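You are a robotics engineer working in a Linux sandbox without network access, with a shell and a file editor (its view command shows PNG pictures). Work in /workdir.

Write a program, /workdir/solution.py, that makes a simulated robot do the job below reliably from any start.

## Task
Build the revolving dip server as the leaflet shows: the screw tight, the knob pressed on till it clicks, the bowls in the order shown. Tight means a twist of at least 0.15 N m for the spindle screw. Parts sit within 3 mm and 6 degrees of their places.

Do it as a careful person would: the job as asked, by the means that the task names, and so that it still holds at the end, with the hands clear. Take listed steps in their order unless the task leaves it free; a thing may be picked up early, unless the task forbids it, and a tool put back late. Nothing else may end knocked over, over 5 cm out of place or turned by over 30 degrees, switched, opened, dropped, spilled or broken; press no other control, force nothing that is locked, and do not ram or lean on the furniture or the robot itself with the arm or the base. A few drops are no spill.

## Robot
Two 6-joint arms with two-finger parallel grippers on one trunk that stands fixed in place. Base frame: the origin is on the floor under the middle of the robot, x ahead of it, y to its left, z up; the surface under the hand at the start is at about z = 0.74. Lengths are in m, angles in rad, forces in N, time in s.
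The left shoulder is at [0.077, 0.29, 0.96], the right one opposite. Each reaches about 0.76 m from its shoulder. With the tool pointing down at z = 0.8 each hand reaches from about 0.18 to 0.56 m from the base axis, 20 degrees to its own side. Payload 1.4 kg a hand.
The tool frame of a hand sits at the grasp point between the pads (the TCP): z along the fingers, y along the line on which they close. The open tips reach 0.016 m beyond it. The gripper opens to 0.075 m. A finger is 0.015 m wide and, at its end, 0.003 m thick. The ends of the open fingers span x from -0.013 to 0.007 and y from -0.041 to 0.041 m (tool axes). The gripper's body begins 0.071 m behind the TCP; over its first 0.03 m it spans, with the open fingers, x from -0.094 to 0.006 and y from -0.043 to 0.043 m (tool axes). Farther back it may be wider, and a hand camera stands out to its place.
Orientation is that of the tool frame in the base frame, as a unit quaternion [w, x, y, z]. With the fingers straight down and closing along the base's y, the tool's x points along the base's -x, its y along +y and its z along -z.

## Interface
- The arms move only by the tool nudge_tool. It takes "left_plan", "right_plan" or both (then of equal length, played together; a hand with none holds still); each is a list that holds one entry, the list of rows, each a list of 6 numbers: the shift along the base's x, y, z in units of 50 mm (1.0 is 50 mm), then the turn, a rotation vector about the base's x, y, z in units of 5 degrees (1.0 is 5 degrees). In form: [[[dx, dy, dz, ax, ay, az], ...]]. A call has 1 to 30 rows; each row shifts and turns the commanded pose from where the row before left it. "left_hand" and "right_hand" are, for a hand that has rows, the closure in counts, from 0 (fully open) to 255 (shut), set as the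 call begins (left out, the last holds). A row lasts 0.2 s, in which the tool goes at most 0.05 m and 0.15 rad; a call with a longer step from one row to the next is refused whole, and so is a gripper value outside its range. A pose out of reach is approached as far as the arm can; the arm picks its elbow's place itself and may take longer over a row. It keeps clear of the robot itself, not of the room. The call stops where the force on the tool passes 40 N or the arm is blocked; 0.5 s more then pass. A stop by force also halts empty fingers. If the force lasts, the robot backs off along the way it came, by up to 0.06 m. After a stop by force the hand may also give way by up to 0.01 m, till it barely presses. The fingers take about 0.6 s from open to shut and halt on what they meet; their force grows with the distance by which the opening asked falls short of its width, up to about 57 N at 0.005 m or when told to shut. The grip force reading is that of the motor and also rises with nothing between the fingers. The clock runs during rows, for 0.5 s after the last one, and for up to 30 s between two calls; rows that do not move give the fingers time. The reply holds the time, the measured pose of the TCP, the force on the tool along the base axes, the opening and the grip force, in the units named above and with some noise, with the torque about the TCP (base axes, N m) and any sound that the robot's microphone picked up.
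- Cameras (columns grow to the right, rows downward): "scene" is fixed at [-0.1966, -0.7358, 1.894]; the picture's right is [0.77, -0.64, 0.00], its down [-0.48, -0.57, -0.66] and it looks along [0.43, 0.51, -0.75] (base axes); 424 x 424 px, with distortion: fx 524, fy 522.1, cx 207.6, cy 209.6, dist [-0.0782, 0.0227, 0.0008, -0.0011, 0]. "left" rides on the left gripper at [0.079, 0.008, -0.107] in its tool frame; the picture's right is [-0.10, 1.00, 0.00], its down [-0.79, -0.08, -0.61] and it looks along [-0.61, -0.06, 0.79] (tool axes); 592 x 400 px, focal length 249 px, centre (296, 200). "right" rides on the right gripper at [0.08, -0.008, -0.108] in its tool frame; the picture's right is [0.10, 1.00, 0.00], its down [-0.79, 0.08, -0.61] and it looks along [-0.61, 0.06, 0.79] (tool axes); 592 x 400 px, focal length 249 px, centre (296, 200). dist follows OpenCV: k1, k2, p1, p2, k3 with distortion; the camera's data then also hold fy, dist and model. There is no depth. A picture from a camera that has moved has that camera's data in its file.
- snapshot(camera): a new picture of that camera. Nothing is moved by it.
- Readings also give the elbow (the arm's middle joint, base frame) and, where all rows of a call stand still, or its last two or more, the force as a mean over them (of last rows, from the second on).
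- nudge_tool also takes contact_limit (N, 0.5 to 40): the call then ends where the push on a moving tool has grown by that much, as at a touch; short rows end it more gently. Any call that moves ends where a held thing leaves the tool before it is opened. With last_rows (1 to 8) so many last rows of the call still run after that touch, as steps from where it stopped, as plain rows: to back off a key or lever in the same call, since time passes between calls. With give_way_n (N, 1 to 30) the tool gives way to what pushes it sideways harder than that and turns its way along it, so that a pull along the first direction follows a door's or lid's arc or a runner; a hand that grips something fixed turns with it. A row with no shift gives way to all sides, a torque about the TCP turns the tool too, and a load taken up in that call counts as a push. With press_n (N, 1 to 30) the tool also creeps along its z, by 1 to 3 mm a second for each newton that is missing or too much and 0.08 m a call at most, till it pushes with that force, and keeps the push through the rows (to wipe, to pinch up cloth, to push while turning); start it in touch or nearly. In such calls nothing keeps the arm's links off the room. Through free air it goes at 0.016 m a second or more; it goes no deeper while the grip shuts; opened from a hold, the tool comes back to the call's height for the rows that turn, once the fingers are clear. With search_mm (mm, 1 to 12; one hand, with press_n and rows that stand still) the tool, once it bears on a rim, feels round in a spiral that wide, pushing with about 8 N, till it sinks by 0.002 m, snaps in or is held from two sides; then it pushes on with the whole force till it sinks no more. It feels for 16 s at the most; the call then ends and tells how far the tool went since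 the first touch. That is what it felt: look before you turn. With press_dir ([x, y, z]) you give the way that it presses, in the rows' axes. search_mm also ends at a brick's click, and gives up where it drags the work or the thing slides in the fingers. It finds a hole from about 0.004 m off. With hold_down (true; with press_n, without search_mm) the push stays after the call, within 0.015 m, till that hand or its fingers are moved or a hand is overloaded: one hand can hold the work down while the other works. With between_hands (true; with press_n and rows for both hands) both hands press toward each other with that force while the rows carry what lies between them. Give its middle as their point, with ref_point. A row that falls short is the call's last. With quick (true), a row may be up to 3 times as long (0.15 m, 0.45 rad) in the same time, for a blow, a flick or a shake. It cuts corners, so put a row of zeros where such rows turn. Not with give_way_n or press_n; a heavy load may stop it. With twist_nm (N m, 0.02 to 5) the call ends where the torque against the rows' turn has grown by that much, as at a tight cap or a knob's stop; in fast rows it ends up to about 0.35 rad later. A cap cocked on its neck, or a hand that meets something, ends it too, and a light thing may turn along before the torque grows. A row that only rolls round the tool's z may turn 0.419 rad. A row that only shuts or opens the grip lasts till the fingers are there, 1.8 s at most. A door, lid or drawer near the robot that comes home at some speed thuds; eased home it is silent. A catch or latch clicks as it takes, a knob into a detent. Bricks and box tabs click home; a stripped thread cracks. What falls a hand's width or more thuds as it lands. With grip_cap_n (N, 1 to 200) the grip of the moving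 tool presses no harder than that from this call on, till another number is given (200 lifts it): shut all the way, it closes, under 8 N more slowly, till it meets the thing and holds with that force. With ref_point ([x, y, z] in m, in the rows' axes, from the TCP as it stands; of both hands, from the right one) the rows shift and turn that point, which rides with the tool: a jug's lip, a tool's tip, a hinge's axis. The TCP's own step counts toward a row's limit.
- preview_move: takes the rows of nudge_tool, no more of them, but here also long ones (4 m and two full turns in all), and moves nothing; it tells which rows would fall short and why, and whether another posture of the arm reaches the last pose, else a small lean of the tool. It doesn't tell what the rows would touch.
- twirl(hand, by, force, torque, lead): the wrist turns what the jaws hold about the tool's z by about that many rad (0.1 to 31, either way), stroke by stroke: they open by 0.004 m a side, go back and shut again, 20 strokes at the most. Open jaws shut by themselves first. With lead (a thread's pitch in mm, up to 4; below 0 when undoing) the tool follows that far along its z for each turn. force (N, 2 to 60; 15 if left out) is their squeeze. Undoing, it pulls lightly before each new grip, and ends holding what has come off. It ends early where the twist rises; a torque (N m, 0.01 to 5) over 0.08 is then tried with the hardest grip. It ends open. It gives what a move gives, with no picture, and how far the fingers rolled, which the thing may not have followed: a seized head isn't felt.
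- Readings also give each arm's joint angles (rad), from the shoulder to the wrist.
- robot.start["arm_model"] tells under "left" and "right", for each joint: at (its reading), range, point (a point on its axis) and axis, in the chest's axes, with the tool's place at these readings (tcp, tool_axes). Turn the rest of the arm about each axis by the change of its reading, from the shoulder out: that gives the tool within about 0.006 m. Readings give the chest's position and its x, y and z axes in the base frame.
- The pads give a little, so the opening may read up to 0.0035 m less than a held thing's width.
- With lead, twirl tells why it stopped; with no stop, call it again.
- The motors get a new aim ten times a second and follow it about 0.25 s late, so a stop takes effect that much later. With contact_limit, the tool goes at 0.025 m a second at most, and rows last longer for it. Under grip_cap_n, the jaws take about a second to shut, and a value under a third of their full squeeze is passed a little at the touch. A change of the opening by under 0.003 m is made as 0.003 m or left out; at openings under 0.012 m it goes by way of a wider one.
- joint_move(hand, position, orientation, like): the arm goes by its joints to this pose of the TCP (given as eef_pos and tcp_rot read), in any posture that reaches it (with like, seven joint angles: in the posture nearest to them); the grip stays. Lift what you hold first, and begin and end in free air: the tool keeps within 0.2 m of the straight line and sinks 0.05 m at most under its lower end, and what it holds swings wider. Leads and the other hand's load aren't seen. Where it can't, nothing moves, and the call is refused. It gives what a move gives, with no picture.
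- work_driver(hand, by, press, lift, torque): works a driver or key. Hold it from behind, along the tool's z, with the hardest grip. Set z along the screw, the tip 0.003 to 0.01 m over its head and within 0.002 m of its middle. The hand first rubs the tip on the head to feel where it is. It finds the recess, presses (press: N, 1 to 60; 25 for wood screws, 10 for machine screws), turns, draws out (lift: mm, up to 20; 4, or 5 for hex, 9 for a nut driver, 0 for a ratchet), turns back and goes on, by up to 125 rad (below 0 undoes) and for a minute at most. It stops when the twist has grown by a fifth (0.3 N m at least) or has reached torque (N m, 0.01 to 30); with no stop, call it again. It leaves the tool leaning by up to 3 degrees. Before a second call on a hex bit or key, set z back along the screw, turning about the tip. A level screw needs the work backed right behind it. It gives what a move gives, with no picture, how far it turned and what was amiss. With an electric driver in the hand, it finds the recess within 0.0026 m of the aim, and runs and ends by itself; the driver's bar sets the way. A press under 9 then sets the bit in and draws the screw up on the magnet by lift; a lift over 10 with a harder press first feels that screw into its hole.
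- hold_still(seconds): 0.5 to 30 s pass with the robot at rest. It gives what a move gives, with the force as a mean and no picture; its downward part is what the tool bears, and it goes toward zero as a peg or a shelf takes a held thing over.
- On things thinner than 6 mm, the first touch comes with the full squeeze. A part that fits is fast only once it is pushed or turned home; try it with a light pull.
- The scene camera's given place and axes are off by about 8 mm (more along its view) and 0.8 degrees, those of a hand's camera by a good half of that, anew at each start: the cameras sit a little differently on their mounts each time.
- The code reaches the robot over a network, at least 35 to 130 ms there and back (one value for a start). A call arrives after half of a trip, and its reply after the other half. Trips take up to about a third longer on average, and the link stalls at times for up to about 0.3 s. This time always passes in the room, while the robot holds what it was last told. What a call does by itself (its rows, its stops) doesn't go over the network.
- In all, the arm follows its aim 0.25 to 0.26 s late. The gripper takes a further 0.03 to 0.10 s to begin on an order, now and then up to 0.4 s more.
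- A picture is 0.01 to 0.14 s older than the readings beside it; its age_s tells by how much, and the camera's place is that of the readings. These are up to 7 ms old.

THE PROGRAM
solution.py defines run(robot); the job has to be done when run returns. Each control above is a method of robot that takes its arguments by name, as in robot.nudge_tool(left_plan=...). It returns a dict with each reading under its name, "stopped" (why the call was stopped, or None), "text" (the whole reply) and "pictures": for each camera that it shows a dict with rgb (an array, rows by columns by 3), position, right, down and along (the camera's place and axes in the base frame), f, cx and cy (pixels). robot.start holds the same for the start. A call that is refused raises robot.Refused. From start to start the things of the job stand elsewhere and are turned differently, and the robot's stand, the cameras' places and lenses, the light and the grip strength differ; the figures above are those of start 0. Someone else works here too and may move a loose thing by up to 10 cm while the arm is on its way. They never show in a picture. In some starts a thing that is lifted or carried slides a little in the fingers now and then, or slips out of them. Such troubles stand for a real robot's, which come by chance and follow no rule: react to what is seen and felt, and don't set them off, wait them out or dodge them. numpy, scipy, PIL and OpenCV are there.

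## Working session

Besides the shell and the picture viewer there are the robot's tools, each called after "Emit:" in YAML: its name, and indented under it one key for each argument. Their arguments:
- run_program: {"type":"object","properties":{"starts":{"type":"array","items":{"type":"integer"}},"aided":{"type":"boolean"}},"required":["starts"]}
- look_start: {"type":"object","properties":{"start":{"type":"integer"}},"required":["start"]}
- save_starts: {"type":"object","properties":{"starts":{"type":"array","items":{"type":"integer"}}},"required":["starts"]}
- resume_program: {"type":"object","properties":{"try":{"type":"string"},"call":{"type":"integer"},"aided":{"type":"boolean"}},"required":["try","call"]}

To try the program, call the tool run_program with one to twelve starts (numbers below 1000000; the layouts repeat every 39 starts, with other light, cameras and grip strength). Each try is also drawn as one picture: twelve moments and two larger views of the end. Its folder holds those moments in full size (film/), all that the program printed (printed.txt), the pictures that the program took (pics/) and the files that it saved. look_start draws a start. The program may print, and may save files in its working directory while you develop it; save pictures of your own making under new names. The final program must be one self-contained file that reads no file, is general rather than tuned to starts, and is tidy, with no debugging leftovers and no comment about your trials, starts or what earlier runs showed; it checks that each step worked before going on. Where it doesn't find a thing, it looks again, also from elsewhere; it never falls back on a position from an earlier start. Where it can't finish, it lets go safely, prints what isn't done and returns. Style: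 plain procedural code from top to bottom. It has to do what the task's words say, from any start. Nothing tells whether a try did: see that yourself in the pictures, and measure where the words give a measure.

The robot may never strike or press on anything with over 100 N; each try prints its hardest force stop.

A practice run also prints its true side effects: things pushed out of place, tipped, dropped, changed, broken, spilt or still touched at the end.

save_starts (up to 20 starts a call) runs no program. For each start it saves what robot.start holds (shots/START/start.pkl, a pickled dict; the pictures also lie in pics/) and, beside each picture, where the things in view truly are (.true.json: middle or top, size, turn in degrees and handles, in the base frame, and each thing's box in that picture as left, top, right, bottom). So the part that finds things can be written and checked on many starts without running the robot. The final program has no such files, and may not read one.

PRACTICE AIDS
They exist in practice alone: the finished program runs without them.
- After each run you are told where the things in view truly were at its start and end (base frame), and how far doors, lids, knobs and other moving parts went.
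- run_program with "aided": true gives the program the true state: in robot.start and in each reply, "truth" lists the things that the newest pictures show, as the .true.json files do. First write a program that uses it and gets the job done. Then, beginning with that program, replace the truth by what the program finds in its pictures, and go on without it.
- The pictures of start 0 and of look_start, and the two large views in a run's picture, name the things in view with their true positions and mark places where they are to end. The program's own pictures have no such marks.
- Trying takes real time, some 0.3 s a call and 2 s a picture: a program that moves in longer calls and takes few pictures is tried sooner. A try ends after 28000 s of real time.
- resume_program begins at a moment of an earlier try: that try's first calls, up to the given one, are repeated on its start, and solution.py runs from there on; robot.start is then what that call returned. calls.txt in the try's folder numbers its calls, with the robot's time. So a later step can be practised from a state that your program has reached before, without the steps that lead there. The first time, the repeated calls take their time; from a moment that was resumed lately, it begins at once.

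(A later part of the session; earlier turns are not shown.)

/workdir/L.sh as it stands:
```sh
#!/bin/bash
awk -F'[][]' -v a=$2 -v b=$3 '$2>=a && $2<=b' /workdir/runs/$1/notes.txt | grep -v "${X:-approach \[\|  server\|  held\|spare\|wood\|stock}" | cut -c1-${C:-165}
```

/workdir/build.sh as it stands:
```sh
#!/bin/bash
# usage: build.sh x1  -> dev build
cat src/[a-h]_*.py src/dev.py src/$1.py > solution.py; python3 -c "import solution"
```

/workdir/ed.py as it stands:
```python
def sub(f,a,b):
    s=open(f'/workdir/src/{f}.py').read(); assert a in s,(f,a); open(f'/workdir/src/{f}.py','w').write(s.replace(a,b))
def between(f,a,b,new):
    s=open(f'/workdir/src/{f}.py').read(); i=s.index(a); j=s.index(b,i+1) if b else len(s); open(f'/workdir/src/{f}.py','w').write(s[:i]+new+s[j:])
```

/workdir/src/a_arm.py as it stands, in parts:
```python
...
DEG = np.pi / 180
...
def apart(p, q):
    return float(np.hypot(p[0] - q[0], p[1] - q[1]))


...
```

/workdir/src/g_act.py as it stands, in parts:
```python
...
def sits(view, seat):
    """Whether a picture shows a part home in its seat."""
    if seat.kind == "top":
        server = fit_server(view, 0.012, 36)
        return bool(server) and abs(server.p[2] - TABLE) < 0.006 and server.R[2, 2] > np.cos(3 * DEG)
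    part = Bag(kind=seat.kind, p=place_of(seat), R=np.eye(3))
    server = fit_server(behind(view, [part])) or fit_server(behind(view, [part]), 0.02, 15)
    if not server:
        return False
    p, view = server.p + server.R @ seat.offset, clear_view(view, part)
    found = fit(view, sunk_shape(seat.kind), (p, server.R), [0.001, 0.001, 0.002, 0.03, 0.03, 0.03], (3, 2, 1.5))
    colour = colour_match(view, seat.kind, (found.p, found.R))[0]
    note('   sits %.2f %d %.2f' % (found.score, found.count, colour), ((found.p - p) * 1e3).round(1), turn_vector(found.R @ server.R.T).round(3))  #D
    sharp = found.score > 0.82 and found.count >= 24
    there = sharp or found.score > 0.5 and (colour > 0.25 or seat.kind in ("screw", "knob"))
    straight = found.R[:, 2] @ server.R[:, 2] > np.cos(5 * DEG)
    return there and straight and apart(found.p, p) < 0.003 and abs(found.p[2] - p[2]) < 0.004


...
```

```bash
cd /workdir && python3 sv.py 2>&1 | head -30 | sed 's/np.float64//g'; ./L.sh 034_start1010 1025 1075
```

```text
('bowl', 'above') 177 lat [0.5 1.1 1.5 2.1] z [-2.3 -2.  -0.3  1.8  2.9  3.6] tilt [0.4 1.6 5.  6.7]
     worst [('34_start1010:1048', 92, (2.8), (6.7)), ('34_start1010:1042', 90, (2.8), (6.7)), ('34_start1010:1045', 53, (3.1), (4.4)), ('29_start51:843', 140, (1.8), (4.2)), ('34_start1010:1051', 49, (3.6), (4.0))]
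('bowl', 'close') 171 lat [0.8 1.5 1.9 3.3] z [-1.6 -1.5 -0.5  1.   1.8  3. ] tilt [0.3 1.3 3.6 8.5]
     worst [('34_start1010:1039', 129, (2.6), (8.5)), ('29_start51:840', 142, (3.0), (5.6)), ('27_start80:1080', 29, (0.2), (2.7)), ('29_start57:817', 96, (-0.5), (2.3)), ('30_start73:698', 53, (-0.7), (1.7))]
('bush', 'above') 237 lat [0.3 0.6 0.7 0.9] z [-2.1 -1.8  0.9  1.6  1.8  1.8] tilt [0.4 0.9 1.3 3. ]
     worst [('26_start15:371', 51, (-1.0), (3.0)), ('25_start36:362', 53, (-1.4), (1.4)), ('34_start1034:340', 53, (-1.8), (1.3)), ('26_start38:771', 50, (-1.4), (1.2)), ('27_start83:346', 51, (-0.8), (1.2))]
('bush', 'close') 34 lat [0.4 0.9 1.  1. ] z [-2.7 -2.6 -1.1 -0.3  0.   0.2] tilt [0.7 1.6 1.7 1.8]
     worst [('27_start84:350', 81, (0.2), (1.8)), ('29_start51:359', 66, (-0.6), (1.7)), ('29_start59:366', 67, (-0.9), (1.6)), ('26_start23:358', 81, (-0.5), (1.4)), ('26_start19:463', 62, (-0.3), (1.2))]
('glide', 'above') 20 lat [0.3 0.4 0.5 0.6] z [-1.1 -0.8  0.8  1.4  1.6  1.7] tilt [0.3 0.5 1.2 1.4]
     worst [('26_start38:993', 42, (-1.1), (1.4)), ('26_start23:218', 38, (0.6), (0.5)), ('27_start80:152', 19, (0.4), (0.4)), ('29_start59:197', 37, (0.7), (0.4)), ('26_start38:993', 34, (0.8), (0.4))]
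('glide', 'close') 203 lat [0.3 0.7 0.9 1.3] z [-1.7 -1.1  1.2  1.9  2.2  2.5] tilt [0.4 0.9 1.1 1.4]
     worst [('34_start1000:301', 39, (-0.1), (1.4)), ('30_start68:151', 40, (2.2), (1.2)), ('34_start25:189', 38, (1.0), (1.1)), ('29_start55:228', 39, (1.4), (1.1)), ('30_start73:213', 38, (0.8), (1.1))]
('knob', 'close') 34 lat [0.3 0.6 0.8 0.9] z [-2.2 -1.7  0.   0.5  0.6  0.7] tilt [0.3 1.  1.8 2.2]
     worst [('26_start23:812', 103, (0.7), (2.2)), ('34_start1034:674', 89, (-0.6), (1.1)), ('25_start26:884', 85, (-0.6), (0.9)), ('29_start59:747', 85, (-0.5), (0.8)), ('34_start1024:649', 90, (-0.4), (0.7))]
('screw', 'above') 35 lat [0.3 0.7 0.8 0.8] z [0.  0.  0.4 0.9 1.3 1.5] tilt [0.4 0.7 0.7 0.8]
     worst [('25_start26:847', 20, (0.2), (0.8)), ('30_start68:714', 18, (0.8), (0.7)), ('27_start80:703', 23, (0.3), (0.7)), ('27_start83:551', 12, (0.8), (0.6)), ('34_start1000:654', 21, (0.9), (0.6))]
('screw', 'close') 34 lat [0.3 0.7 0.8 0.9] z [-1.3 -1.   0.2  1.8  2.   2. ] tilt [0.5 1.1 1.2 1.2]
     worst [('27_start80:495', 22, (2.0), (1.2)), ('30_start68:548', 18, (1.5), (1.1)), ('26_start9:504', 18, (2.0), (1.0)), ('26_start23:573', 29, (0.1), (1.0)), ('29_start47:523', 23, (0.0), (0.9))]
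('washer', 'above') 6 lat [0.5 0.8 0.8 0.8] z [-1.  -1.   0.4  0.5  0.5  0.5] tilt [0.9 2.4 2.6 2.7]
     worst [('26_start38:1073', 41, (-1.0), (2.7)), ('29_start57:427', 40, (0.5), (1.4)), ('29_start59:443', 48, (0.5), (0.9)), ('26_start15:470', 43, (0.4), (0.9)), ('27_start84:427', 49, (-0.6), (0.6))]
('washer', 'close') 34 lat [0.6 1.  1.4 1.6] z [-1.1 -1.   0.6  1.7  1.8  1.8] tilt [2.  2.7 4.6 5.5]
     worst [('26_start38:1070', 47, (-0.3), (5.5)), ('30_start72:414', 49, (-0.8), (2.7)), ('30_start73:424', 60, (0.8), (2.7)), ('30_start67:416', 49, (0.6), (2.5)), ('34_start25:429', 55, (-0.4), (2.4))]
bowl believed lat,h | true lat,h, foot
  10.4 -1.3 | 0.6 2.6 0.780 027_start82:931
  4.2 -1.0 | 3.6 -0.0 0.781 025_start7:1181
  4.3 -0.5 | 3.3 -0.7 0.781 025_start26:914
  4.1 -0.2 | 4.0 -1.0 0.781 034_start1001:711
  5.0 -0.0 | 3.3 0.8 0.781 029_start51:899
  5.1 0.1 | 4.1 1.0 0.781 030_start70:865
  3.9 0.3 | 2.6 1.0 0.781 029_start51:924
[1025]    hover bowl err [-5.1 -3.3 -0.4] tilt 0 1 z [0.791, 0.822] believed [-2.  -2.2 10.4] true [-2.1 -0.7 10.8]
[1030]    hover bowl err [-4.5 -2.4 -1.6] tilt 1 0 z [0.796, 0.827] believed [-0.3  1.7 15.6] true [-1.1  2.5 17.1]
[1032]    lowered right [471.   65.9 816.4] F [2.4, 0.6, 5.6] w 0.0527 gf 15.7000
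[1034]    lowered bowl err [-4.8 -1.7 -1.7] tilt 1 1 z [0.786, 0.817] believed [1.3 4.3 4.4] true [0.7 4.5 6.1]
[1039]    sits 0.93 129 0.99 [0.6 3.2 2.6] [0.148 0.007 0.008]
[1039]    released bowl err [-4.8  1.3  0.3] tilt 10 1 z [0.778, 0.82]
[1042]    sits 0.82 90 1.00 [0.4 2.  2.8] [ 0.116  0.005 -0.   ]
[1045]    sits 0.80 53 0.97 [0.2 0.9 3.1] [0.077 0.007 0.006]
[1048]    sits 0.96 45 1.00 [ 0.3  0.8 -1.2] [-0.011  0.006  0.001]
[1048]    sits 0.78 134 0.78 [-1.1 -0.6  0.3] [-0.002  0.012  0.008]
[1048]    sits 0.95 114 1.00 [-0.4  0.6 -0.8] [-0.01  -0.013 -0.003]
[1048]    sits 0.87 108 1.00 [-0.5  0.3 -2.3] [-0.02  -0.005 -0.004]
[1048]    sits 0.84 92 1.00 [0.3 2.1 2.8] [ 0.117 -0.    -0.005]
[1051]    sits 0.80 49 0.99 [0.3 0.8 3.6] [0.069 0.005 0.003]
[1052] real time 1826.2953 mem 373 cpu 117
```

```bash
cd /workdir && ./L.sh 029_start51 815 850; grep -n "sits" runs/029_start51/notes.txt | tail -8; ls runs/029_start51 | head -20; cat rs.py; cat src/dev.py
```

```text
[815]    shut right [ 531.8 -167.5  779.2] F [-1.7, 0.5, -0.1] w 0.0525 gf 16.3000
[815]    grasp [-1.6 -0.4 -2.5]
[819]    lifted bowl err [-1.1 -5.7  1.7] tilt 2 3 z [0.772, 0.804]
[828]    hover bowl err [-0.5 -6.2  1. ] tilt 0 1 z [0.789, 0.819] believed [-1.3 -0.9 10.2] true [1.1 1.9 9.2]
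[831]    hover bowl err [-0.3 -5.7  0.2] tilt 1 0 z [0.79, 0.821] believed [-0.9 -0.2 11.4] true [ 1.   2.1 11.2]
[833]    lowered right [342.3  14.8 811.2] F [-1.5, -0.5, 4.2] w 0.0523 gf 15.5000
[835]    lowered bowl err [-0.2 -6.4  0.7] tilt 6 5 z [0.779, 0.817] believed [-1.1 -2.3  4.4] true [1.6 0.8 3.7]
[840]    sits 0.93 142 0.87 [ 0.6 -0.5  3. ] [ 0.055 -0.081 -0.002]
[840]    released bowl err [-0.2 -6.4  0.7] tilt 6 5 z [0.779, 0.817]
[843]    sits 0.97 140 0.98 [-0.1  0.1  1.8] [ 0.055 -0.049  0.001]
[843] ===== 16 bowl t=1286 mem 383 cpu 97
[843] move bowl right 2.3 [ 0.503 -0.342  0.749] [-0. 20. 30. 20.  0.] None
[848]    refind 0.97 157 [0.  0.7 0.1] [ 0. -9.]
[848]    refind bowl err [-1.8 -5.8  0.5] tilt 0 0 z [0.749, 0.779]
620:[843]    sits 0.97 140 0.98 [-0.1  0.1  1.8] [ 0.055 -0.049  0.001]
643:[873]    sits 0.91 128 1.00 [ 0.4  0.2 -1.1] [-0.012 -0.004 -0.005]
695:[929]    sits 0.83 94 1.00 [ 0.5  1.  -0.3] [-0.     0.002  0.003]
698:[932]    sits 0.96 65 1.00 [ 0.5 -0.3 -0.7] [-0.001  0.006  0.001]
700:[932]    sits 0.85 143 0.97 [0.3 0.2 0. ] [-0.012  0.003  0.004]
702:[932]    sits 0.99 166 0.94 [-0.3 -0.3 -0.3] [0.004 0.001 0.005]
704:[932]    sits 0.89 95 0.99 [ 0.3  0.4 -0.2] [ 0.     0.003 -0.002]
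706:[932]    sits 0.86 87 0.99 [ 0.3  0.5 -0.5] [-0.005  0.007  0.003]
calls.txt
film
film.png
log.pkl
notes.txt
pics
printed.txt
solution.py
# python3 rs.py RUN checkpoint_index -> src/xr.py (resume from a checkpoint)
import sys,pickle,base64,os
sys.path.insert(0,'.')
import solution
import __main__
D=pickle.load(open('runs/%s/log.pkl'%sys.argv[1],'rb'))
n,label,blob=D['check'][int(sys.argv[2])]
open('src/xr.py','w').write('''def job(robot):
    restore(robot, %d, %r)
    try:
        build()
        print("The dip server is built.")
    except Unfinished as trouble:
        print("Not done:", trouble)
    withdraw()
def run(robot): dev_run(robot, job)
'''%(n,base64.b64encode(blob).decode()))
print(n,label,len(blob))


# ---- development logging
import pickle, time, traceback, zlib, base64, resource
LOG, NOTES, VIEWS, CHECK = [], [], [], []
def note(*a):
    with np.printoptions(precision=4, suppress=True, linewidth=200):
        NOTES.append('[%d] ' % getattr(getattr(W, 'robot', 0), 'n', 0) + ' '.join(('%.4f' % x) if isinstance(x, float) else str(x) for x in a).replace('array', ''))
def extra(r): return [x for x in r['text'].split('\n') if not x.startswith(('left_','right_','t:','chest','right joints','left joints','stops so far','stopped in row'))]
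class Spy:
    def __init__(s, robot): s.r = robot; s.start = robot.start; s.Refused = robot.Refused; s.n = 0; s.truth = robot.start.get('truth')
    def __getattr__(s, name):
        def call(**k):
            r = getattr(s.r, name)(**k); s.n += 1
            if r.get('truth'): s.truth = r['truth']
            LOG.append(dict(n=s.n, call=name, args=k, r={a: b for a, b in r.items() if a not in ('pictures', 'text', 'truth')}, extra=extra(r)))
            if name != 'snapshot' and (extra(r) or r['stopped']): note('!', str(r['stopped']).replace('; the commanded pose is now the measured one', ''), extra(r))
            return r
        return call
_look = look
def look(hand):
    v = _look(hand)
    d = {k: getattr(v, k) for k in ('hand', 'q', 'tool', 'width', 'f', 'mount', 'centre')}
    held = W.arm[hand].held
    d.update(n=W.robot.n, model=W.arm[hand].model.copy(), truth=W.robot.truth, tag=traceback.extract_stack()[-2].name + '/' + traceback.extract_stack()[-3].name,
             held=held and Bag(**{**vars(held), 'loose': None}), base=getattr(W, 'base', None), yaw=getattr(W, 'base_yaw', None), fitted=list(W.fitted))
    VIEWS.append(d); v.n = W.robot.n
    return v
def true(name): return [t for t in W.robot.truth or [] if name in t['name'].split()[-1]]
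def truth(label, kind, part, goal=None):
    """believed against true place of a part, relative to the server if a goal is given"""
    if part is None or not true(kind): return note('  ', label, kind, 'unseen' if part else 'NONE', *([] if goal is None else ['believed', ((part.p - goal) * 1e3).round(1)]))
    c = part.p + part.R[:, 2] * KINDS[kind].height / 2
    t = min(true(kind), key=lambda t: norm(c - t['centre']))
    out = ['err', ((c - t['centre']) * 1e3).round(1), 'tilt', t['tilt'], round(lean_of(part.R)[0] / DEG), 'z', t['foot_top_z']]
    b = true('base') or true('top')
    if goal is not None and b:
        seat = at_height(np.array(b[0]['centre']) + goal - W.base, goal[2])
        out += ['believed', ((part.p - goal) * 1e3).round(1), 'true', ((t['centre'] - part.R[:, 2] * KINDS[kind].height / 2 - seat) * 1e3).round(1)]
    note('  ', label, kind, *out)
def st(hand, label):
    note('  ', label, hand, (tool_pose(hand)[0] * 1e3).round(1), 'F', W.reply[hand + '_force'], 'w', opening(hand), 'gf', W.reply[hand + '_finger_force'])
def checkpoint(label):
    S = {k: v for k, v in vars(W).items() if k not in ('robot', 'reply', 'sightings', 'landmarks', 'costs', 'obstacles')}
    S['loose'] = [Bag(**{k: v for k, v in vars(p).items() if k not in ('seen', 'view')}) for p in W.loose]
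    CHECK.append((W.robot.n, label, zlib.compress(pickle.dumps(S), 9))); note('=====', len(CHECK) - 1, label, 't=%.0f' % W.reply['t'], usage()); save()
def restore(robot, n, blob):
    vars(W).update(pickle.loads(zlib.decompress(base64.b64decode(blob)))); W.robot, W.reply = robot, robot.start; robot.n = n
    if 'left_eef_pos' not in W.reply: W.reply = robot.hold_still(seconds=.5)
def usage():
    u = resource.getrusage(resource.RUSAGE_SELF); return 'mem %d cpu %.0f' % (u.ru_maxrss >> 10, u.ru_utime + u.ru_stime)
def save():
    open('notes.txt', 'w').write('\n'.join(NOTES) + '\n')
    pickle.dump(dict(log=LOG, views=VIEWS, truth0=W.robot.start.get('truth'), models={h: W.arm[h].model for h in SIDE}, check=CHECK,
                     tints={h: getattr(W.arm[h], 'tint', None) for h in SIDE},
                     sightings=[(v.n, p, R) for v, p, R in getattr(W, 'sightings', [])],
                     mounts={h: (W.arm[h].mount, W.arm[h].mount_weight) for h in SIDE}), open('log.pkl', 'wb'))
_list_parts = list_parts
def list_parts(*a):
    _list_parts(*a); checkpoint('listed')
def dev_run(robot, job):
    t0 = time.time()
    try:
        job(Spy(robot))
    except Exception:
        note(traceback.format_exc()); print(traceback.format_exc()[-500:])
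    finally:
        note('real time', time.time() - t0, usage()); save()
_run = run
```

```bash
cd /workdir && cat src/e_find.py
```

```text
# ---------------------------------------------------------------- finding the parts

def turned(bodies, rings=(), polarity=0):
    """A shape from measures in mm; its rings are centred: (radius, height, polarity, rear)."""
    return Bag(bodies=[[(r / 1000, z / 1000) for r, z in body] for body in bodies], polarity=polarity,
               rings=[(0, 0, r / 1000, z / 1000, sign, rear) for r, z, sign, rear in rings])


def part_kind(tiers, **more):
    hull = np.vstack([circle(r, z, 24) for r, height in tiers for z in (0, height)])
    return Bag(tiers=tiers, radius=tiers[0][0], height=tiers[-1][1], hull=hull, **more)


RECESSES = [0.080 * heading(-k * 0.4 * np.pi) for k in range(5)]
TOP_FACE = 0.012
TOP = turned([], [(115, 1000 * TOP_FACE, 0, False), (23.9, 16.9, 0, False), (12, 31, 1, False)])
TOP.rings += [(p[0], p[1], 0.0216, TOP_FACE - 0.0003, 0, False) for p in RECESSES]

# tiers: radius and height of the cylinders that hold a part.
# rests: the ways it can lie, as the lean of its axis in degrees and the height of its foot's middle.
# width, grip, force: the jaws' gap on it, where on its axis they take it (upright, lying), and how hard.
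# seat, entry: height of its foot over the base's when it is fitted, and how far it goes in.
# topple: the slant in degrees from which it falls back on its foot.
KINDS = {
    "glide": part_kind(count=6, colour="white", tiers=[(0.0109, 0.021)], rests=[(0, 0), (90, 0.0109)],
                       width=0.0218, grip=(0.0145, 0.0083), force=25, seat=0.0135, entry=0.0075, topple=30,
                       shape=turned([[(10.9, 0), (10.9, 16.6)]], [(5.4, 17.05, 1, False)])),
    "bush": part_kind(count=1, colour="brass", tiers=[(0.0108, 0.046)], rests=[(0, 0), (90, 0.0108)],
                      width=0.0216, grip=(0.0335, 0.036), force=30, seat=0.021, entry=0.043, topple=10,
                      shape=turned([[(10.8, 0), (10.8, 45.8)]], [(7.05, 45.8, 1, False), (7.05, 0, 1, False)])),
    "top": part_kind(count=1, tiers=[(0.115, TOP_FACE), (0.024, 0.018), (0.018, 0.0325)],
                     width=0.036, grip=(0.027,), force=200, seat=0.035, entry=0.0325, topple=0, shape=TOP),
    "washer": part_kind(count=1, colour="white", tiers=[(0.0148, 0.009)], rests=[(0, 0.006), (0, 0)],
                        width=0.0292, grip=(0.009,), force=25, seat=0.065, entry=0.0025, topple=0,
                        shape=turned([[(14.4, 8.9), (14.4, 9)]], [(4.1, 9, 1, False)])),
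    "screw": part_kind(count=1, colour="steel", tiers=[(0.0064, 0.026)], rests=[(0, 0), (79, 0.0029)],
                       width=0.0124, grip=(0.025, 0.022), force=25, seat=0.063, entry=0.011, topple=-1,
                       shape=turned([[(6.2, 18.2), (6.2, 26)], [(1.5, 0), (3.45, 1.5), (3.45, 18.2)]], polarity=1)),
    "knob": part_kind(count=1, colour="brown", tiers=[(0.024, 0.0425)], rests=[(0, 0)],
                      width=0.0476, grip=(0.0235,), force=200, seat=0.054, entry=0.028, topple=0,
                      shape=turned([[(23.8, 0), (23.8, 31), (20.5, 36), (14, 40), (4, 42.5)]], polarity=1)),
    "bowl": part_kind(count=5, colour="wood", tiers=[(0.027, 0.030)], rests=[(0, 0)],
                      width=0.053, grip=(0.0215,), force=20, seat=0.0415, entry=0.006, topple=0,
                      shape=turned([[(19.8, 0), (23.8, 8), (26.7, 19), (27, 30)]], [(23.9, 30, 1, False)])),
}
LOOSE_GLIDE = turned([[(10.9, 0), (10.9, 16.6)]], [(5.4, 17.05, 0, False), (10.7, 16.6, 0, False), (10.7, 0, 0, False)])
STANDING_SCREW = turned([[(6.2, 18.2), (6.2, 26)]], [(3.2, 26, 0, False)])

# the bowls' woods in the leaflet's order, clockwise from above, with their pinkness, warmth and brightness
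WOODS = {"padauk": (0.243, 0.315, -1.12), "oak": (-0.003, 0.3, -0.5), "purpleheart": (0.245, 0.1, -1.07),
         "cherry": (0.097, 0.305, -0.68), "walnut": (0.1, 0.193, -0.95)}


def hues(view):
    """Pinkness, warmth and brightness of each pixel, as logarithms."""
    red, green, blue = np.moveaxis(np.log(cv2.GaussianBlur(view.rgb.astype(np.float32), (0, 0), 0.9) + 4), 2, 0)
    return (red + blue) / 2 - green, (red - blue) / 2, green


def learn_tint(hand, views):
    """Takes the boards' colour in this hand's camera as the measure for all other colours.

    Under any light they and the table make the commonest pair of hues whose warmth differs by 0.2.
    """
    points, pixels = W.middle + [0, 0.25 * SIDE[hand], 0] + lattice(0.22, 0.004), []
    for view in views:
        uv = project(view, points)
        pixels.append(sample(np.dstack(hues(view)[:2]), uv)[visible(view, uv)])
    pixels = np.vstack(pixels)
    counts, pinks, warms = np.histogram2d(*pixels.T, (np.arange(-0.2, 0.06, 0.005), np.arange(-0.3, 0.6, 0.01)))
    counts = cv2.GaussianBlur(counts, (0, 0), 2)
    pairs = counts[:, :-20] * counts[:, 20:]
    i, j = np.unravel_index(pairs.argmax(), pairs.shape)
    W.arm[hand].tint = np.median(pixels[(abs(pixels - [pinks[i], warms[j]]) < [0.05, 0.08]).all(1)], 0)


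def tones(view):
    """The hues of each pixel as they compare with the boards'; also which pixels look like board, table and glare."""
    pink, warm, light = hues(view)
    pink, warm = pink - W.arm[view.hand].tint[0], warm - W.arm[view.hand].tint[1]
    board = (abs(warm) < 0.1) & (abs(pink + 0.02) < 0.048)
    table = (abs(warm - 0.2) < 0.1) & (abs(pink - 0.002) < 0.047)
    red, green, blue = np.moveaxis(cv2.blur(view.rgb, (3, 3)).astype(int), 2, 0)
    glare = np.maximum(red, green) > 228
    table |= glare & (red > green + 2) & (blue < red - 30) & (blue > 130) & (warm > 0.07)
    ground = ((board | table) & (view.hidden == 0) & (light > 4.0)).astype(np.float32)
    light = light - (cv2.blur(light * ground, (71, 71)) + 0.05) / (cv2.blur(ground, (71, 71)) + 0.01)
    return pink, warm, light, board, table, glare


def coloured(view, name, uv):
    """How far some pixels have a material's colour, from 0 to 1."""
    if not hasattr(view, "masks"):
        pink, warm, light, board, table, glare = tones(view)
        slope = cv2.morphologyEx(view.soft, cv2.MORPH_GRADIENT, np.ones((3, 3), np.uint8)).max(2)
        masks = dict(edge=slope > 0.04, board=board & (light > -0.8) & ~glare, table=table & (light > -0.8),
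                     glare=glare, bare=(board | table) & (light > -0.8), blue=warm < -0.22,
                     brass=(pink < -0.11) & (warm > 0.25),
                     white=(abs(warm) < 0.11) & (pink > 0.028) & (light > -0.65) & ~table,
                     steel=(abs(warm) < 0.11) & ((light < -0.45) | (pink > 0.03)),
                     brown=(abs(pink - 0.115) < 0.07) & (abs(warm - 0.19) < 0.11),
                     wood=((pink > 0.05) & (warm > 0.07) | (warm > 0.29) | (light < -1.2)) & (pink > -0.14) & ~table)
        view.masks = {key: mask * np.uint8(255) for key, mask in masks.items()}
    return sample(view.masks[name], uv) / np.float32(255)


def layer(view, name, z):
    """A colour mask laid out on the table's grid at a height, and where the camera sees that grid."""
    grid = np.stack(np.broadcast_arrays(GRID_X[:, None], GRID_Y[None, :], z), -1)
    uv = project(view, grid)
    seen = visible(view, uv) & (np.linalg.norm(grid - view.eye[0], axis=2) < 1.9 * (view.eye[0][2] - z))
    return coloured(view, name, uv) * seen, seen


def resting(kind, middle, ground, rest, yaw):
    """Pose of a part that rests on the ground with its middle over a point."""
    R = rz(yaw) @ ry(rest[0] * DEG)
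    return at_height(middle - R[:, 2] * KINDS[kind].height / 2, ground + rest[1]), R


def loose_part(kind, p, R, **more):
    return Bag(kind=kind, p=p, R=R, wood=None, ball_seen=False, **more)


def middle_of(part):
    return part.p + part.R[:, 2] * KINDS[part.kind].height / 2


def lies(part):
    return part.R[2, 2] < 0.7


def alike(part, other, gap):
    """Whether two fits show a part at one place and resting in one way."""
    agreement = part.R[:, 2] @ other.R[:, 2]
    return (apart(middle_of(part), middle_of(other)) < gap and abs(part.p[2] - other.p[2]) < 0.004
            and (agreement if part.kind == "screw" else abs(agreement)) > 0.85)


def sunk_shape(kind):
    """The shape of a part without what its seat hides."""
    spec = KINDS[kind]
    return Bag(**vars(spec.shape), sunk=spec.entry + 0.0005 if kind in ("glide", "screw", "bowl") else -1)


def loose_shape(kind, pose):
    if kind == "screw" and pose[1][2, 2] > 0.7:
        return STANDING_SCREW
    return LOOSE_GLIDE if kind == "glide" else KINDS[kind].shape


def colour_match(view, kind, pose, shifts=np.zeros((1, 3))):
    """For each shift of a part, how well its colour fills its outline and ends there."""
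    points, normal, _ = outline(view, Bag(**{**vars(loose_shape(kind, pose)), "rings": []}), pose)
    if len(points) < 10:
        return np.zeros(len(shifts))
    colour, uv = KINDS[kind].colour, project(view, points + shifts[:, None])
    step = normal * (0.5 + 0.002 * view.f / ((pose[0] - view.eye[0]) @ view.eye[1][:, 2]))
    inside = uv - step * max(1, KINDS[kind].radius / 0.01)
    return ((coloured(view, colour, inside) - coloured(view, colour, uv + step)) * visible(view, uv)).mean(1)


def settle(view, kind, poses, span, close=False):
    """The best fit of a part near any of some poses. Its merit, by colour and by edges, tells how sure that is.

    Close to the hand its shadow spoils the colours, and a large part shows an error in height.
    """
    shape, tinted = loose_shape(kind, poses[0]), 0.2 if close else 0.5
    heights = (-0.002, 0, 0.002) if close and KINDS[kind].radius > 0.02 else (0,)
    shifts = lattice(span, 0.001 if close else max(0.001, span / 5), heights)
    match = np.array([tinted * colour_match(view, kind, pose, shifts)
                      + 2 * (1 - tinted) * edge_match(view, shape, pose, shifts) for pose in poses])
    match -= 8 * abs(shifts[:, 2])
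    i, j = np.unravel_index(match.argmax(), match.shape)
    found = fit(view, shape, (poses[i][0] + shifts[j], poses[i][1]), [0.003, 0.003, 0.001, 0.01, 0.01, 0.15],
                (4, 3, 2, 2, 1.5) if close else (3, 2, 1.5))
    found.kind, found.view = kind, view
    found.merit = (1 - tinted) * found.score + tinted * colour_match(view, kind, (found.p, found.R))[0]
    return found


def peaks(values, least, gap):
    """Places on the table's grid where values are highest within a gap."""
    places, values = [], values.copy()
    while values.max() > least and len(places) < 14:
        i, j = np.unravel_index(values.argmax(), values.shape)
        places.append(np.array([GRID_X[i], GRID_Y[j], 0.0]))
        cv2.circle(values, (int(j), int(i)), int(gap / CELL), 0, -1)
    return places


def guesses(view, kind, spot, span, close=False):
    """Fits of a part near a point, one for each way that it may rest there."""
    spec, found, heights = KINDS[kind], [], support()
    for rest in spec.rests:
        ground = float(cell(heights, spot + circle(0 if rest[0] else 0.7 * spec.radius, 0, 8)).max())
        middle = on_plane(view, project(view, spot), ground + rest[1] + np.cos(rest[0] * DEG) * spec.height / 2)
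        for yaws in np.arange(0, 180 if kind == "bush" else 360, 20).reshape(-1, 3) if rest[0] else [[0]]:
            found.append(settle(view, kind, [resting(kind, middle, ground, rest, a * DEG) for a in yaws], span, close))
    return found


def detect(view, kind, region):
    """All likely parts of a kind that a picture shows within a region of the table's grid."""
    spec, found = KINDS[kind], []
    level = np.maximum(support(), MAT) + (0.005 if kind == "screw" else spec.height / 2)
    mask, radius = layer(view, spec.colour, level)[0], spec.radius / CELL
    blobs = average(mask, disc(radius)) - 0.7 * average(mask, disc(2.2 * radius + 2, 1.6 * radius + 1))
    for spot in peaks(blobs * region, 0.3, 1.7 * spec.radius + 0.004):
        fits = guesses(view, kind, at_height(spot, cell(level, spot)), 0.004 + spec.height / 5)
        found += [f for f in fits if f.merit > max(0.5, max(g.merit for g in fits) - 0.1) and f.count >= 12]
    return found


def share(views, name, z):
    """In what share of the pictures each cell of the table's grid has a colour."""
    masks, seen = zip(*[layer(view, name, z) for view in views])
    return sum(masks) / np.maximum(sum(seen), 1)


def map_table(views):
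    """Maps the two boards, the bare patches and the blue key."""
    area = (abs(GRID_X[:, None] - W.middle[0]) < 0.32) & (abs(GRID_Y - W.middle[1]) < 0.62)
    board = share(views, "board", MAT) / (1.05 - share(views, "glare", MAT))
    W.ground = np.full(board.shape, TABLE, np.float32)
    for side in (-1, 1):
        cells = grown(grown((board > 0.6) & area & (side * (GRID_Y - W.middle[1]) > 0), -0.0075), 0.0075)
        count, labels, stats, _ = cv2.connectedComponentsWithStats(cells.astype(np.uint8))
        if count > 1:
            largest = labels == 1 + stats[1:, 4].argmax()
            touching = np.unique(labels[cells & grown(grown(largest, 0.06), 0.06)])
            corners = cv2.boxPoints(cv2.minAreaRect(cv2.findNonZero(np.isin(labels, touching).astype(np.uint8))))
            cv2.fillConvexPoly(W.ground, np.round(corners).astype(np.int32), MAT)
    W.bare = np.where(W.ground > TABLE + 0.001, board > 0.4, share(views, "bare", TABLE) > 0.45) & area
    W.key = grown(grown((share(views, "blue", 0.837) > 0.5) & area, -0.004), 0.008)
    W.region = grown(grown(grown(W.bare, -0.005), 0.045), -0.03) | (W.ground > TABLE + 0.001)


def in_sight(view, part):
    middle = middle_of(part)
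    return (visible(view, project(view, middle + circle(KINDS[part.kind].radius, 0, 6))).all()
            and norm(middle - view.eye[0]) < 1.9 * (view.eye[0][2] - middle[2]))


def gather(kind, views, region, gap):
    """Likely parts of a kind; each has the merit that all pictures of its place give it, less the worst."""
    fits, tried, parts = [f for view in views for f in detect(view, kind, region)], [], []
    for f in sorted(fits, key=lambda f: -f.merit * min(f.count, 30)):
        if not cell(region, middle_of(f)) or any(alike(f, g, gap) for g in tried):
            continue
        tried.append(f)
        others = [view for view in views if view is not f.view and in_sight(view, f)]
        seen = [f] + [settle(view, kind, [(f.p, f.R)], 0.6 * gap) for view in others]
        merits = sorted([g.merit for g in seen] + [0.5] * (len(seen) == 1), reverse=True)
        seen = [g for g in seen if g.merit > 0.5]
        best = max(seen, key=lambda g: g.merit ** 3 * g.count)
        scatter = np.median([apart(middle_of(g), middle_of(best)) for g in seen])
        merit = np.mean(merits[:max(2, len(merits) - 1)]) - 12 * scatter
        parts.append(loose_part(kind, best.p, best.R, seen=seen, merit=merit))
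    return parts


def take_stock(views, gap, sought=None):
    """The loose parts; where two claim the same place, the surer one has it. The sought kind may lie on the server."""
    wanted = {kind: spec.count - sum(seat.kind == kind for seat in W.fitted) for kind, spec in KINDS.items()}
    server = near(W.base, 0.115 if is_fitted("top") else 0.1)
    face = server.copy()
    for part in fitted_parts():
        if sought and part.kind != "top" and not (part.kind == "glide" and is_fitted("top")):
            face &= ~near(part.p, KINDS[part.kind].radius + min(KINDS[sought].radius - 0.002, 0.009))
    table = W.region & (near(shoulder("left"), 0.7) | near(shoulder("right"), 0.7))
    found = [part for kind in KINDS if wanted[kind] and kind != "top"
             for part in gather(kind, views, np.where(server, face & (kind == sought), table), gap)]
    found.sort(key=lambda part: 0.12 * sum(apart(p, middle_of(part)) < 0.02 for p in W.empty) - part.merit)
    parts = []
    for part in found:
        room = all(apart(middle_of(part), middle_of(other))
                   > (0.8 if other.kind == part.kind else 1.05) * (KINDS[part.kind].radius + KINDS[other.kind].radius)
                   for other in parts)
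        if room and part.merit > 0.5 and sum(other.kind == part.kind for other in parts) < wanted[part.kind]:
            parts.append(part)
        elif room: note('  spare', part.kind, '%.2f' % part.merit, part.p.round(3), lies(part))  #D
    return parts + (find_top(views) if wanted["top"] else [])


def name_woods(bowls):
    """Gives each loose bowl the wood, of those not yet fitted, that its colour suits."""
    names, looks = [name for name in WOODS if not any(seat.wood == name for seat in W.fitted)], []
    for bowl in bowls:
        pixels = []
        for found in bowl.seen:
            uv = project(found.view, found.p + np.vstack([circle(r, 0.03) for r in (0.008, 0.015, 0.022)]))
            values = sample(np.dstack(tones(found.view)[:3]).astype(np.float32), uv)[visible(found.view, uv)]
            pixels += [v for v in values if v[2] >= np.median(values[:, 2])]
        looks.append(np.median(pixels, 0))
    misfit = [[norm((tone - WOODS[name]) / [0.012, 0.027, 0.11]) ** 2 for name in names] for tone in looks]
    for i, j in zip(*linear_sum_assignment(np.reshape(misfit, (len(looks), len(names))))):
        bowls[i].wood = names[j]
        note('wood', names[j], looks[i], bowls[i].p)  #D


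def note_landmarks(parts):
    """Upright parts that several pictures show tie those pictures together."""
    for part in parts:
        if part.kind in ("glide", "bowl") and not lies(part):
            seen, height = [f for f in part.seen if f.merit > 0.68 and f.count > 20], 0.8 * KINDS[part.kind].height
            rays = [(f.view, f.view.eye[1].T @ (f.p + height * UP - f.view.eye[0]), part.p[2] + height) for f in seen]
            W.landmarks += [rays] * (len(rays) > 1)


def fit_top(view, pose, span):
    """Full pose of the round top as this picture has it, or None."""
    (p, R), rim, shifts = pose, Bag(bodies=[], rings=TOP.rings[:3], polarity=0), lattice(span, 0.002)
    p = p + shifts[edge_match(view, rim, pose, shifts).argmax()]
    shifts, yaws = lattice(0.004, 0.002), np.arange(0, 72, 2) * DEG
    match = np.array([edge_match(view, TOP, (p, R @ rz(a)), shifts) for a in yaws])
    i, j = np.unravel_index(match.argmax(), match.shape)
    found = fit(view, TOP, (p + shifts[j], R @ rz(yaws[i])), [0.006] * 3 + [0.05] * 3, (6, 4, 3, 2, 2, 1.5))
    return found if found.score > 0.45 and found.count > 70 else None


def find_top(views):
    """The top, as a list of one part or none: a pale disc on a board, or else a large round edge anywhere."""
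    pale = share(views, "table", MAT + TOP_FACE)
    disc_match = (average(pale, disc(44)) - 0.6 * average(pale, disc(52, 48))) * grown(W.ground > TABLE + 0.001, 0.02)
    edges = share(views, "edge", MAT + TOP_FACE)
    ring_match = (average(edges, disc(48, 44)) - average(edges, disc(56, 52))) * W.region
    for spot in peaks(disc_match, 0.35, 0.05)[:2] + peaks(ring_match, 0.05, 0.03)[:6]:
        for height in (MAT, TABLE, MAT + 0.016):
            fits = [fit_top(view, (at_height(spot, height), np.eye(3)), 0.024) for view in views
                    if apart(view.eye[0], spot) < 0.3]
            best = max(filter(None, fits), key=lambda found: found.count * found.score, default=None)
            if best and best.score > 0.55:
                return [loose_part("top", best.p, best.R)]
    return []
```

```bash
cd /workdir && cp -r src src_bak_c11 && python3 - <<'E'
from ed import *
sub('g_act','''    straight = found.R[:, 2] @ server.R[:, 2] > np.cos(5 * DEG)
    return there and straight and apart(found.p, p) < 0.003 and abs(found.p[2] - p[2]) < 0.004
''','''    slant, lift = (3 * DEG, 0.0025) if seat.kind == "bowl" else (5 * DEG, 0.004)
    straight = found.R[:, 2] @ server.R[:, 2] > np.cos(slant)
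    return there and straight and apart(found.p, p) < 0.003 and -0.004 < found.p[2] - p[2] < lift
''')
E
grep -n "=====" runs/034_start1010/notes.txt | tail -4
```

```text
517:[872] ===== 16 bowl t=1339 mem 373 cpu 110
545:[906] ===== 17 bowl t=1387 mem 373 cpu 111
597:[960] ===== 18 bowl t=1452 mem 373 cpu 112
622:[991] ===== 19 bowl t=1498 mem 373 cpu 113
```

```bash
cd /workdir && cat src/f_plan.py
```

```text
# ---------------------------------------------------------------- the server and what stands in the way

def seat_for(kind, offset=(0, 0), wood=None):
    return Bag(kind=kind, wood=wood, offset=(offset[0], offset[1], KINDS[kind].seat))


def place_of(seat):
    return W.base + rz(W.base_yaw) @ seat.offset


def is_fitted(kind, offset=(0, 0)):
    return any(seat.kind == kind and apart(seat.offset, offset) < 0.01 for seat in W.fitted)


def fitted_parts():
    return [Bag(kind=seat.kind, p=place_of(seat), R=np.eye(3)) for seat in W.fitted]


def server_shape():
    """The edges that the server shows as far as it is built."""
    if is_fitted("top"):
        rings = [ring for ring in TOP.rings
                 if not is_fitted("bowl", ring[:2]) and ring[2] > 0.015 * is_fitted("washer")]
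        bodies = [[(r, z + seat.offset[2], *seat.offset[:2]) for r, z in KINDS[seat.kind].shape.bodies[0]]
                  for seat in W.fitted if seat.kind in ("knob", "bowl")]
        rings = [(x, y, radius, z + KINDS["top"].seat, sign, True) for x, y, radius, z, sign, _ in rings]
        return Bag(bodies=bodies, rings=rings, polarity=0, sunk=KINDS["top"].seat + TOP_FACE - 0.001)
    rings = [(*ring[:2], 0.0109, 0.0301, -1, False) if is_fitted("glide", ring[:2]) else ring
             for ring in BASE_POCKETS.rings]
    rings.append((0, 0, 0.00705, 0.0668, 1, False) if is_fitted("bush") else BASE.rings[-1])
    return Bag(bodies=BASE.bodies, rings=rings, polarity=1)


def in_hand(hand, tool):
    """The part that a hand holds, as it stands at a pose of the tool."""
    held = W.arm[hand].held
    return Bag(kind=held.kind, p=tool[0] + tool[1] @ held.p, R=tool[1] @ held.R)


def behind(view, parts):
    """The view with all that some parts cover left out."""
    cover = np.zeros_like(view.hidden)
    for part in parts:
        uv = project(view, part.p + KINDS[part.kind].hull @ part.R.T)
        cv2.fillConvexPoly(cover, cv2.convexHull(np.round(np.clip(uv, -2000, 2000)).astype(np.int32)), 1)
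    return Bag(**{**vars(view), "hidden": view.hidden | cv2.dilate(cover, np.ones((5, 5), np.uint8))})


def clear_view(view, part):
    """The view without the knob and the bowls that stand between the camera and a part."""
    return behind(view, [other for other in fitted_parts() if other.kind in ("knob", "bowl")
                         and apart(other.p, view.eye[0]) < apart(part.p, view.eye[0]) - 0.01])


def fit_server(view, span=0.008, swing=6):
    """Full pose of the server as this picture has it, or None; the search goes over a span and a swing in degrees."""
    shape, place = server_shape(), W.base
    view = behind(view, [in_hand(view.hand, view.grip)] if W.arm[view.hand].held else [])
    if span > 0.01:
        rim = Bag(bodies=[], rings=shape.rings[:1], polarity=0) if is_fitted("top") else BASE_RIM
        shifts = lattice(span, 0.002 if span < 0.05 else 0.003)
        place = place + shifts[edge_match(view, rim, (place, np.eye(3)), shifts).argmax()]
    shifts, swings = lattice(0.008, 0.0016), np.arange(-swing, swing + 1, 1.5)
    match = np.array([edge_match(view, shape, (place, rz(W.base_yaw + a * DEG)), shifts) - 0.012 * abs(a) / swing
                      for a in swings]) - 1.5 * np.linalg.norm(shifts, axis=1)
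    i, j = np.unravel_index(match.argmax(), match.shape)
    start = place + shifts[j], rz(W.base_yaw + swings[i] * DEG)
    found = fit(view, shape, start, [0.003, 0.003, 0.003, 0.012, 0.012, 0.03])
    note('   server %.2f %d' % (found.score, found.count), ((found.p - W.base) * 1e3).round(1), turn_vector(found.R @ rz(-W.base_yaw)).round(3))  #D
    if found.score < 0.5 or found.count < (40 if span < 0.01 else 70):
        return None
    W.base, W.base_yaw = at_height(found.p, TABLE), W.base_yaw + turn_vector(found.R @ rz(-W.base_yaw))[2]
    return found


def support():
    """Map of the heights at which a loose part can rest."""
    if not is_fitted("top"):
        return np.where(near(W.base, 0.1), TABLE + BASE_FACE, W.ground)
    recesses = sum(near(place_of(seat_for("bowl", recess)), 0.0216) for recess in RECESSES)
    face = np.where(recesses, KINDS["bowl"].seat, KINDS["top"].seat + TOP_FACE)
    return np.where(near(W.base, 0.115), TABLE + face, W.ground)


def relief_of(part):
    """Map of a part's heights."""
    spec = KINDS[part.kind]
    if lies(part):
        cells = sum(near(part.p + s * part.R[:, 2], spec.radius) for s in np.linspace(0.004, spec.height - 0.004, 5))
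        return (cells > 0) * (middle_of(part)[2] + spec.radius)
    return np.max([near(part.p, radius) * (part.p[2] + height) for radius, height in spec.tiers], 0)


def relief(without=None):
    """Map of the heights of all solid things; what is not known counts as tall."""
    if W.ground is None:
        return np.full((len(GRID_X), len(GRID_Y)), 0.85)
    unknown = ~grown(W.region, 0.02) & (GRID_X[:, None] > W.middle[0] + 0.16)
    heights = np.maximum(np.maximum(support(), 0.847 * (W.key | unknown)), near(W.base, 0.007) * (TABLE + SPINDLE_TOP))
    heights[:, abs(GRID_Y - W.middle[1]) > 0.585] = 0.885  # furniture beside the table
    for part in fitted_parts() + W.loose:
        if part is not without:
            heights = np.maximum(heights, relief_of(part))
    return heights


# ---------------------------------------------------------------- choosing hand and attitude

TILT_STEP = 5 * DEG
TILTS, YAWS = np.arange(-7, 14) * TILT_STEP, np.arange(24) * 15 * DEG
PLAY = 0.014  # how much wider than a part the jaws open


def pad(R):
    """The point between the fingertips, in tool axes, that meets a part's axis, 5.5 mm over their lowest corner."""
    up = R[2]
    x, corner = 0.0005 - 0.004 * up[0], 0.0058 if up[0] < 0 else -0.0048
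    return np.array([x, 0, 0.0158]) + up * (0.0055 - (x - corner) * up[0])


def weigh_obstacles(without=None):
    """Readies the maps against which attitudes are judged, each with the cost of reaching into it."""
    solid = relief(without)
    rough = np.maximum(solid, 0.76 * (W.clutter & ~(near(middle_of(without), 0.02) if without else False)))
    rims = (solid < MAT + 0.001) | is_fitted("top") & (solid == support())
    solid = solid - 0.005 * rims  # a fingertip may come to rest on the edge of a board or a recess
    W.obstacles = [(spread(solid, 0.0025), np.inf), (spread(rough, 0.0025), 15), (spread(rough, 0.0075), 5),
                   (spread(rough, 0.0125), 1.5)]
    W.costs = {}


def stance_cost(hand, point, width, yaw, tilt):
    """How awkward it is to have the fingertips at a point in this attitude."""
    veer, R = wrap(yaw - bearing(hand, point)), attitude(yaw, tilt)
    if abs(veer) > 106 * DEG:
        return np.inf
    p = point - R @ pad(R)
    points = hand_points(width + PLAY)
    body = p + points @ R.T - 0.006 * (points[:, 2:] < -0.05) * UP
    crowding = sum(cost for heights, cost in W.obstacles if (cell(heights, body) > body[:, 2]).any())
    room = min(slack(hand, p, R), slack(hand, p + 0.035 * UP, R)) if crowding < np.inf else -1
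    if room < 0 or body[:, 0].min() < 0.09:
        return np.inf
    over_recess = is_fitted("knob") and apart(point, W.base) < 0.1
    sight = np.linspace(p + R @ CAMERA + 0.02 * UP, point + (-0.02 if over_recess else 0.005) * UP, 16)[:-2]
    failures = sum(side == hand and apart(place, point) < 0.02 and (axes * R).sum() > 2.85
                   for side, place, axes in W.barred)
    stretch = max(0, 1.25 - true_angles(hand, p + 0.02 * UP, R)[2])
    return ((tilt / (20 * DEG)) ** 2 + (veer / (70 * DEG)) ** 2 + (stretch / 0.2) ** 2
            + (max(0, 0.12 - room) / 0.05) ** 2 + (max(0, 0.18 - body[:, 0].min()) / 0.013) ** 2
            + crowding + 20 * failures + 14 * (cell(W.obstacles[0][0], sight) > sight[:, 2]).any())


def stances(hand, point, width, yaws=YAWS):
    """For each of the tilts, the least cost of a stance at a point and the yaw that has it."""
    keys = [(hand, tuple(point.round(4)), width, round(yaw / DEG) % 360) for yaw in yaws]
    for key, yaw in zip(keys, yaws):
        if key not in W.costs:
            W.costs[key] = [stance_cost(hand, point, width, yaw, tilt) for tilt in TILTS]
    table = np.array([W.costs[key] for key in keys])
    return table.min(0), np.asarray(yaws)[table.argmin(0)]


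def flipped(part):
    """A glide or bush with its ends exchanged."""
    length = KINDS[part.kind].shape.bodies[0][-1][1]
    return Bag(**{**vars(part), "p": part.p + part.R[:, 2] * length, "R": part.R @ rx(np.pi)})


def grasps(part):
    """The ways to take a part: where along its axis, with what gap and yaws, and the steps of tilt that set it upright.

    A lying part can also be taken by its two ends, askew so that the jaws turn it, or by the screw's shank,
    but only to lay it down elsewhere. The same goes for a glide as long as it isn't known which end has the ball.
    """
    spec = KINDS[part.kind]
    usual = dict(part=part, width=spec.width, spare=0.0, skew=0.0, lift=0.0, ends=False, steps=None, cost=0)
    if not lies(part):
        return [Bag(**{**usual, "along": spec.grip[0], "yaws": YAWS, "steps": 0})]
    ways, toward = [], lean_of(part.R)[1]
    for yaw in (toward, toward + np.pi):
        ways.append(dict(along=spec.height / 2, yaws=[yaw + np.pi / 2], width=spec.height, lift=0.001,
                         ends=True, cost=8))
        for skew in np.array([-40, -20, 0, 20, 40]) * DEG:
            askew = dict(yaws=[yaw + skew], skew=skew, spare=0.016 * skew ** 2)
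            if skew:
                ways.append(dict(askew, along=spec.grip[1], cost=3 + 16 * skew ** 2))
            if part.kind == "screw":
                ways.append(dict(askew, along=0.009, width=0.0069, lift=0.002, cost=10 + 24 * skew ** 2))
    for end in [part] + [flipped(part)] * (part.kind == "bush"):
        lean, toward = lean_of(end.R)
        for yaw, sign in ((0, 1), (np.pi, -1)):
            steps = sign * round(lean / TILT_STEP) if part.kind != "glide" or part.ball_seen else None
            ways.append(dict(part=end, along=spec.grip[1], yaws=[toward + yaw], steps=steps))
    return [Bag(**{**usual, **way}) for way in ways]


def grasp_point(part, grasp):
    return part.p + part.R[:, 2] * grasp.along + grasp.lift * UP


def free_spots(part):
    """Bare places near the server with room to put a part down."""
    spec = KINDS[part.kind]
    free = W.bare & (relief(part) < W.ground + 0.001) & (spread(W.ground, 0.003) == spread(W.ground, -0.003))
    room = elbow_room(free) - max(spec.radius, 0.8 * spec.height * lies(part))
    reach = np.min([abs(distances(shoulder(hand)) - 0.38) for hand in SIDE], 0)
    worth = 1 + np.minimum(room, 0.04) - 0.1 * distances(W.base)
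    worth *= (room > 0.012) & (reach < 0.15) & (GRID_X[:, None] > 0.26)
    return [at_height(spot, cell(W.ground, spot)) for spot in peaks(worth, 0, 0.06)]


def plan(part, seat, spots=(), relay=True):
    """The first move of the cheapest way to a part's seat, straight or by way of a spot; with no seat, to a spot."""
    spec, best, goals = KINDS[part.kind], Bag(cost=np.inf), []
    for spot in spots:
        if spec.topple >= 0:
            goal = Bag(kind=part.kind, p=spot, R=np.eye(3))
            goals.append((goal, 6 + plan(goal, seat).cost if seat else 0))
        for yaw in YAWS if relay and lies(part) else []:
            R = rz(yaw) @ ry(spec.rests[1][0] * DEG)
            p = at_height(spot - spec.grip[1] * R[:, 2], spot[2] + spec.rests[1][1])
            goal = Bag(kind=part.kind, p=p, R=R, ball_seen=True)
            goals.append((goal, 6 + min(plan(goal, seat, [spot], False).cost, 90)))
    usable = [grasp for grasp in grasps(part) if grasp.steps is not None or relay and spots]
    for hand, grasp in product(SIDE, usable):
        costs, yaws = stances(hand, grasp_point(grasp.part, grasp), grasp.width + grasp.spare, grasp.yaws)
        if not np.isfinite(costs).any():
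            continue
        options = []
        if seat and grasp.steps is not None:
            put_costs, put_yaws = stances(hand, place_of(seat) + grasp.along * UP, grasp.width)
            unseen = (TILTS > 42 * DEG) * (part.kind == "bush")  # from so low the camera misses the base
            options.append((None, 0, grasp.steps, (put_costs + 40 * unseen, put_yaws)))
        for goal, onward in goals:
            point = grasp_point(goal, grasp)
            if lies(goal):
                yaw = grasp.yaws[0] - grasp.skew + lean_of(goal.R)[1] - lean_of(grasp.part.R)[1]
                options.append((goal, onward + grasp.cost, 0, stances(hand, point, grasp.width, [yaw])))
            elif grasp.steps is not None:
                for short in range(1 + spec.topple // 5 * lies(part)):
                    risk, steps = 8 * (5 * short / max(spec.topple, 1)) ** 2, grasp.steps - short * np.sign(grasp.steps)
                    options.append((goal, onward + risk, steps, stances(hand, point, grasp.width)))
        for goal, extra, steps, (put_costs, put_yaws) in options:
            total = extra + costs + np.r_[costs + np.inf, put_costs, costs + np.inf][len(TILTS) + steps:][:len(TILTS)]
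            i = total.argmin()
            if total[i] < best.cost:
                best = Bag(cost=total[i], hand=hand, grasp=grasp, take=attitude(yaws[i], TILTS[i]), goal=goal,
                           put=attitude(put_yaws[i + steps], TILTS[i + steps]))
    return best


def best_move(parts, seat):
    """Chooses among parts that would do for a seat, and how to move the chosen one; None if there is no way."""
    moves = []
    for by_spots in (False, True):
        for part in parts if min([move.cost for move in moves] + [np.inf]) > 17 else []:
            weigh_obstacles(part)
            moves.append(Bag(loose=part, **vars(plan(part, seat, free_spots(part) if by_spots else ()))))
    best = min(moves, key=lambda move: move.cost)
    return best if best.cost < np.inf else None


def clearing_move(part, seat, cost):
    """A move that takes a knob or a bowl from beside a part, if the part then costs much less than now; else None."""
    everything = W.loose
    neighbours = sorted((other for other in W.loose if other is not part and other.kind in ("knob", "bowl")
                         and apart(other.p, part.p) < 0.12), key=lambda other: apart(other.p, part.p))
    for neighbour in neighbours:
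        forget(neighbour)
        move = best_move([part], seat)
        if move and move.cost < cost - 15:
            W.loose = everything
            weigh_obstacles(neighbour)
            move = plan(neighbour, None, [spot for spot in free_spots(neighbour) if apart(spot, part.p) > 0.14])
            return Bag(loose=neighbour, **vars(move)) if move.cost < 25 else None
    W.loose = everything
    return None
```

```bash
cd /workdir && python3 rs.py 034_start1010 19 && ./build.sh xr && ls runs | tail -3
```

```text
991 bowl 9247
034_start1027
034_start1034
034_start25
```

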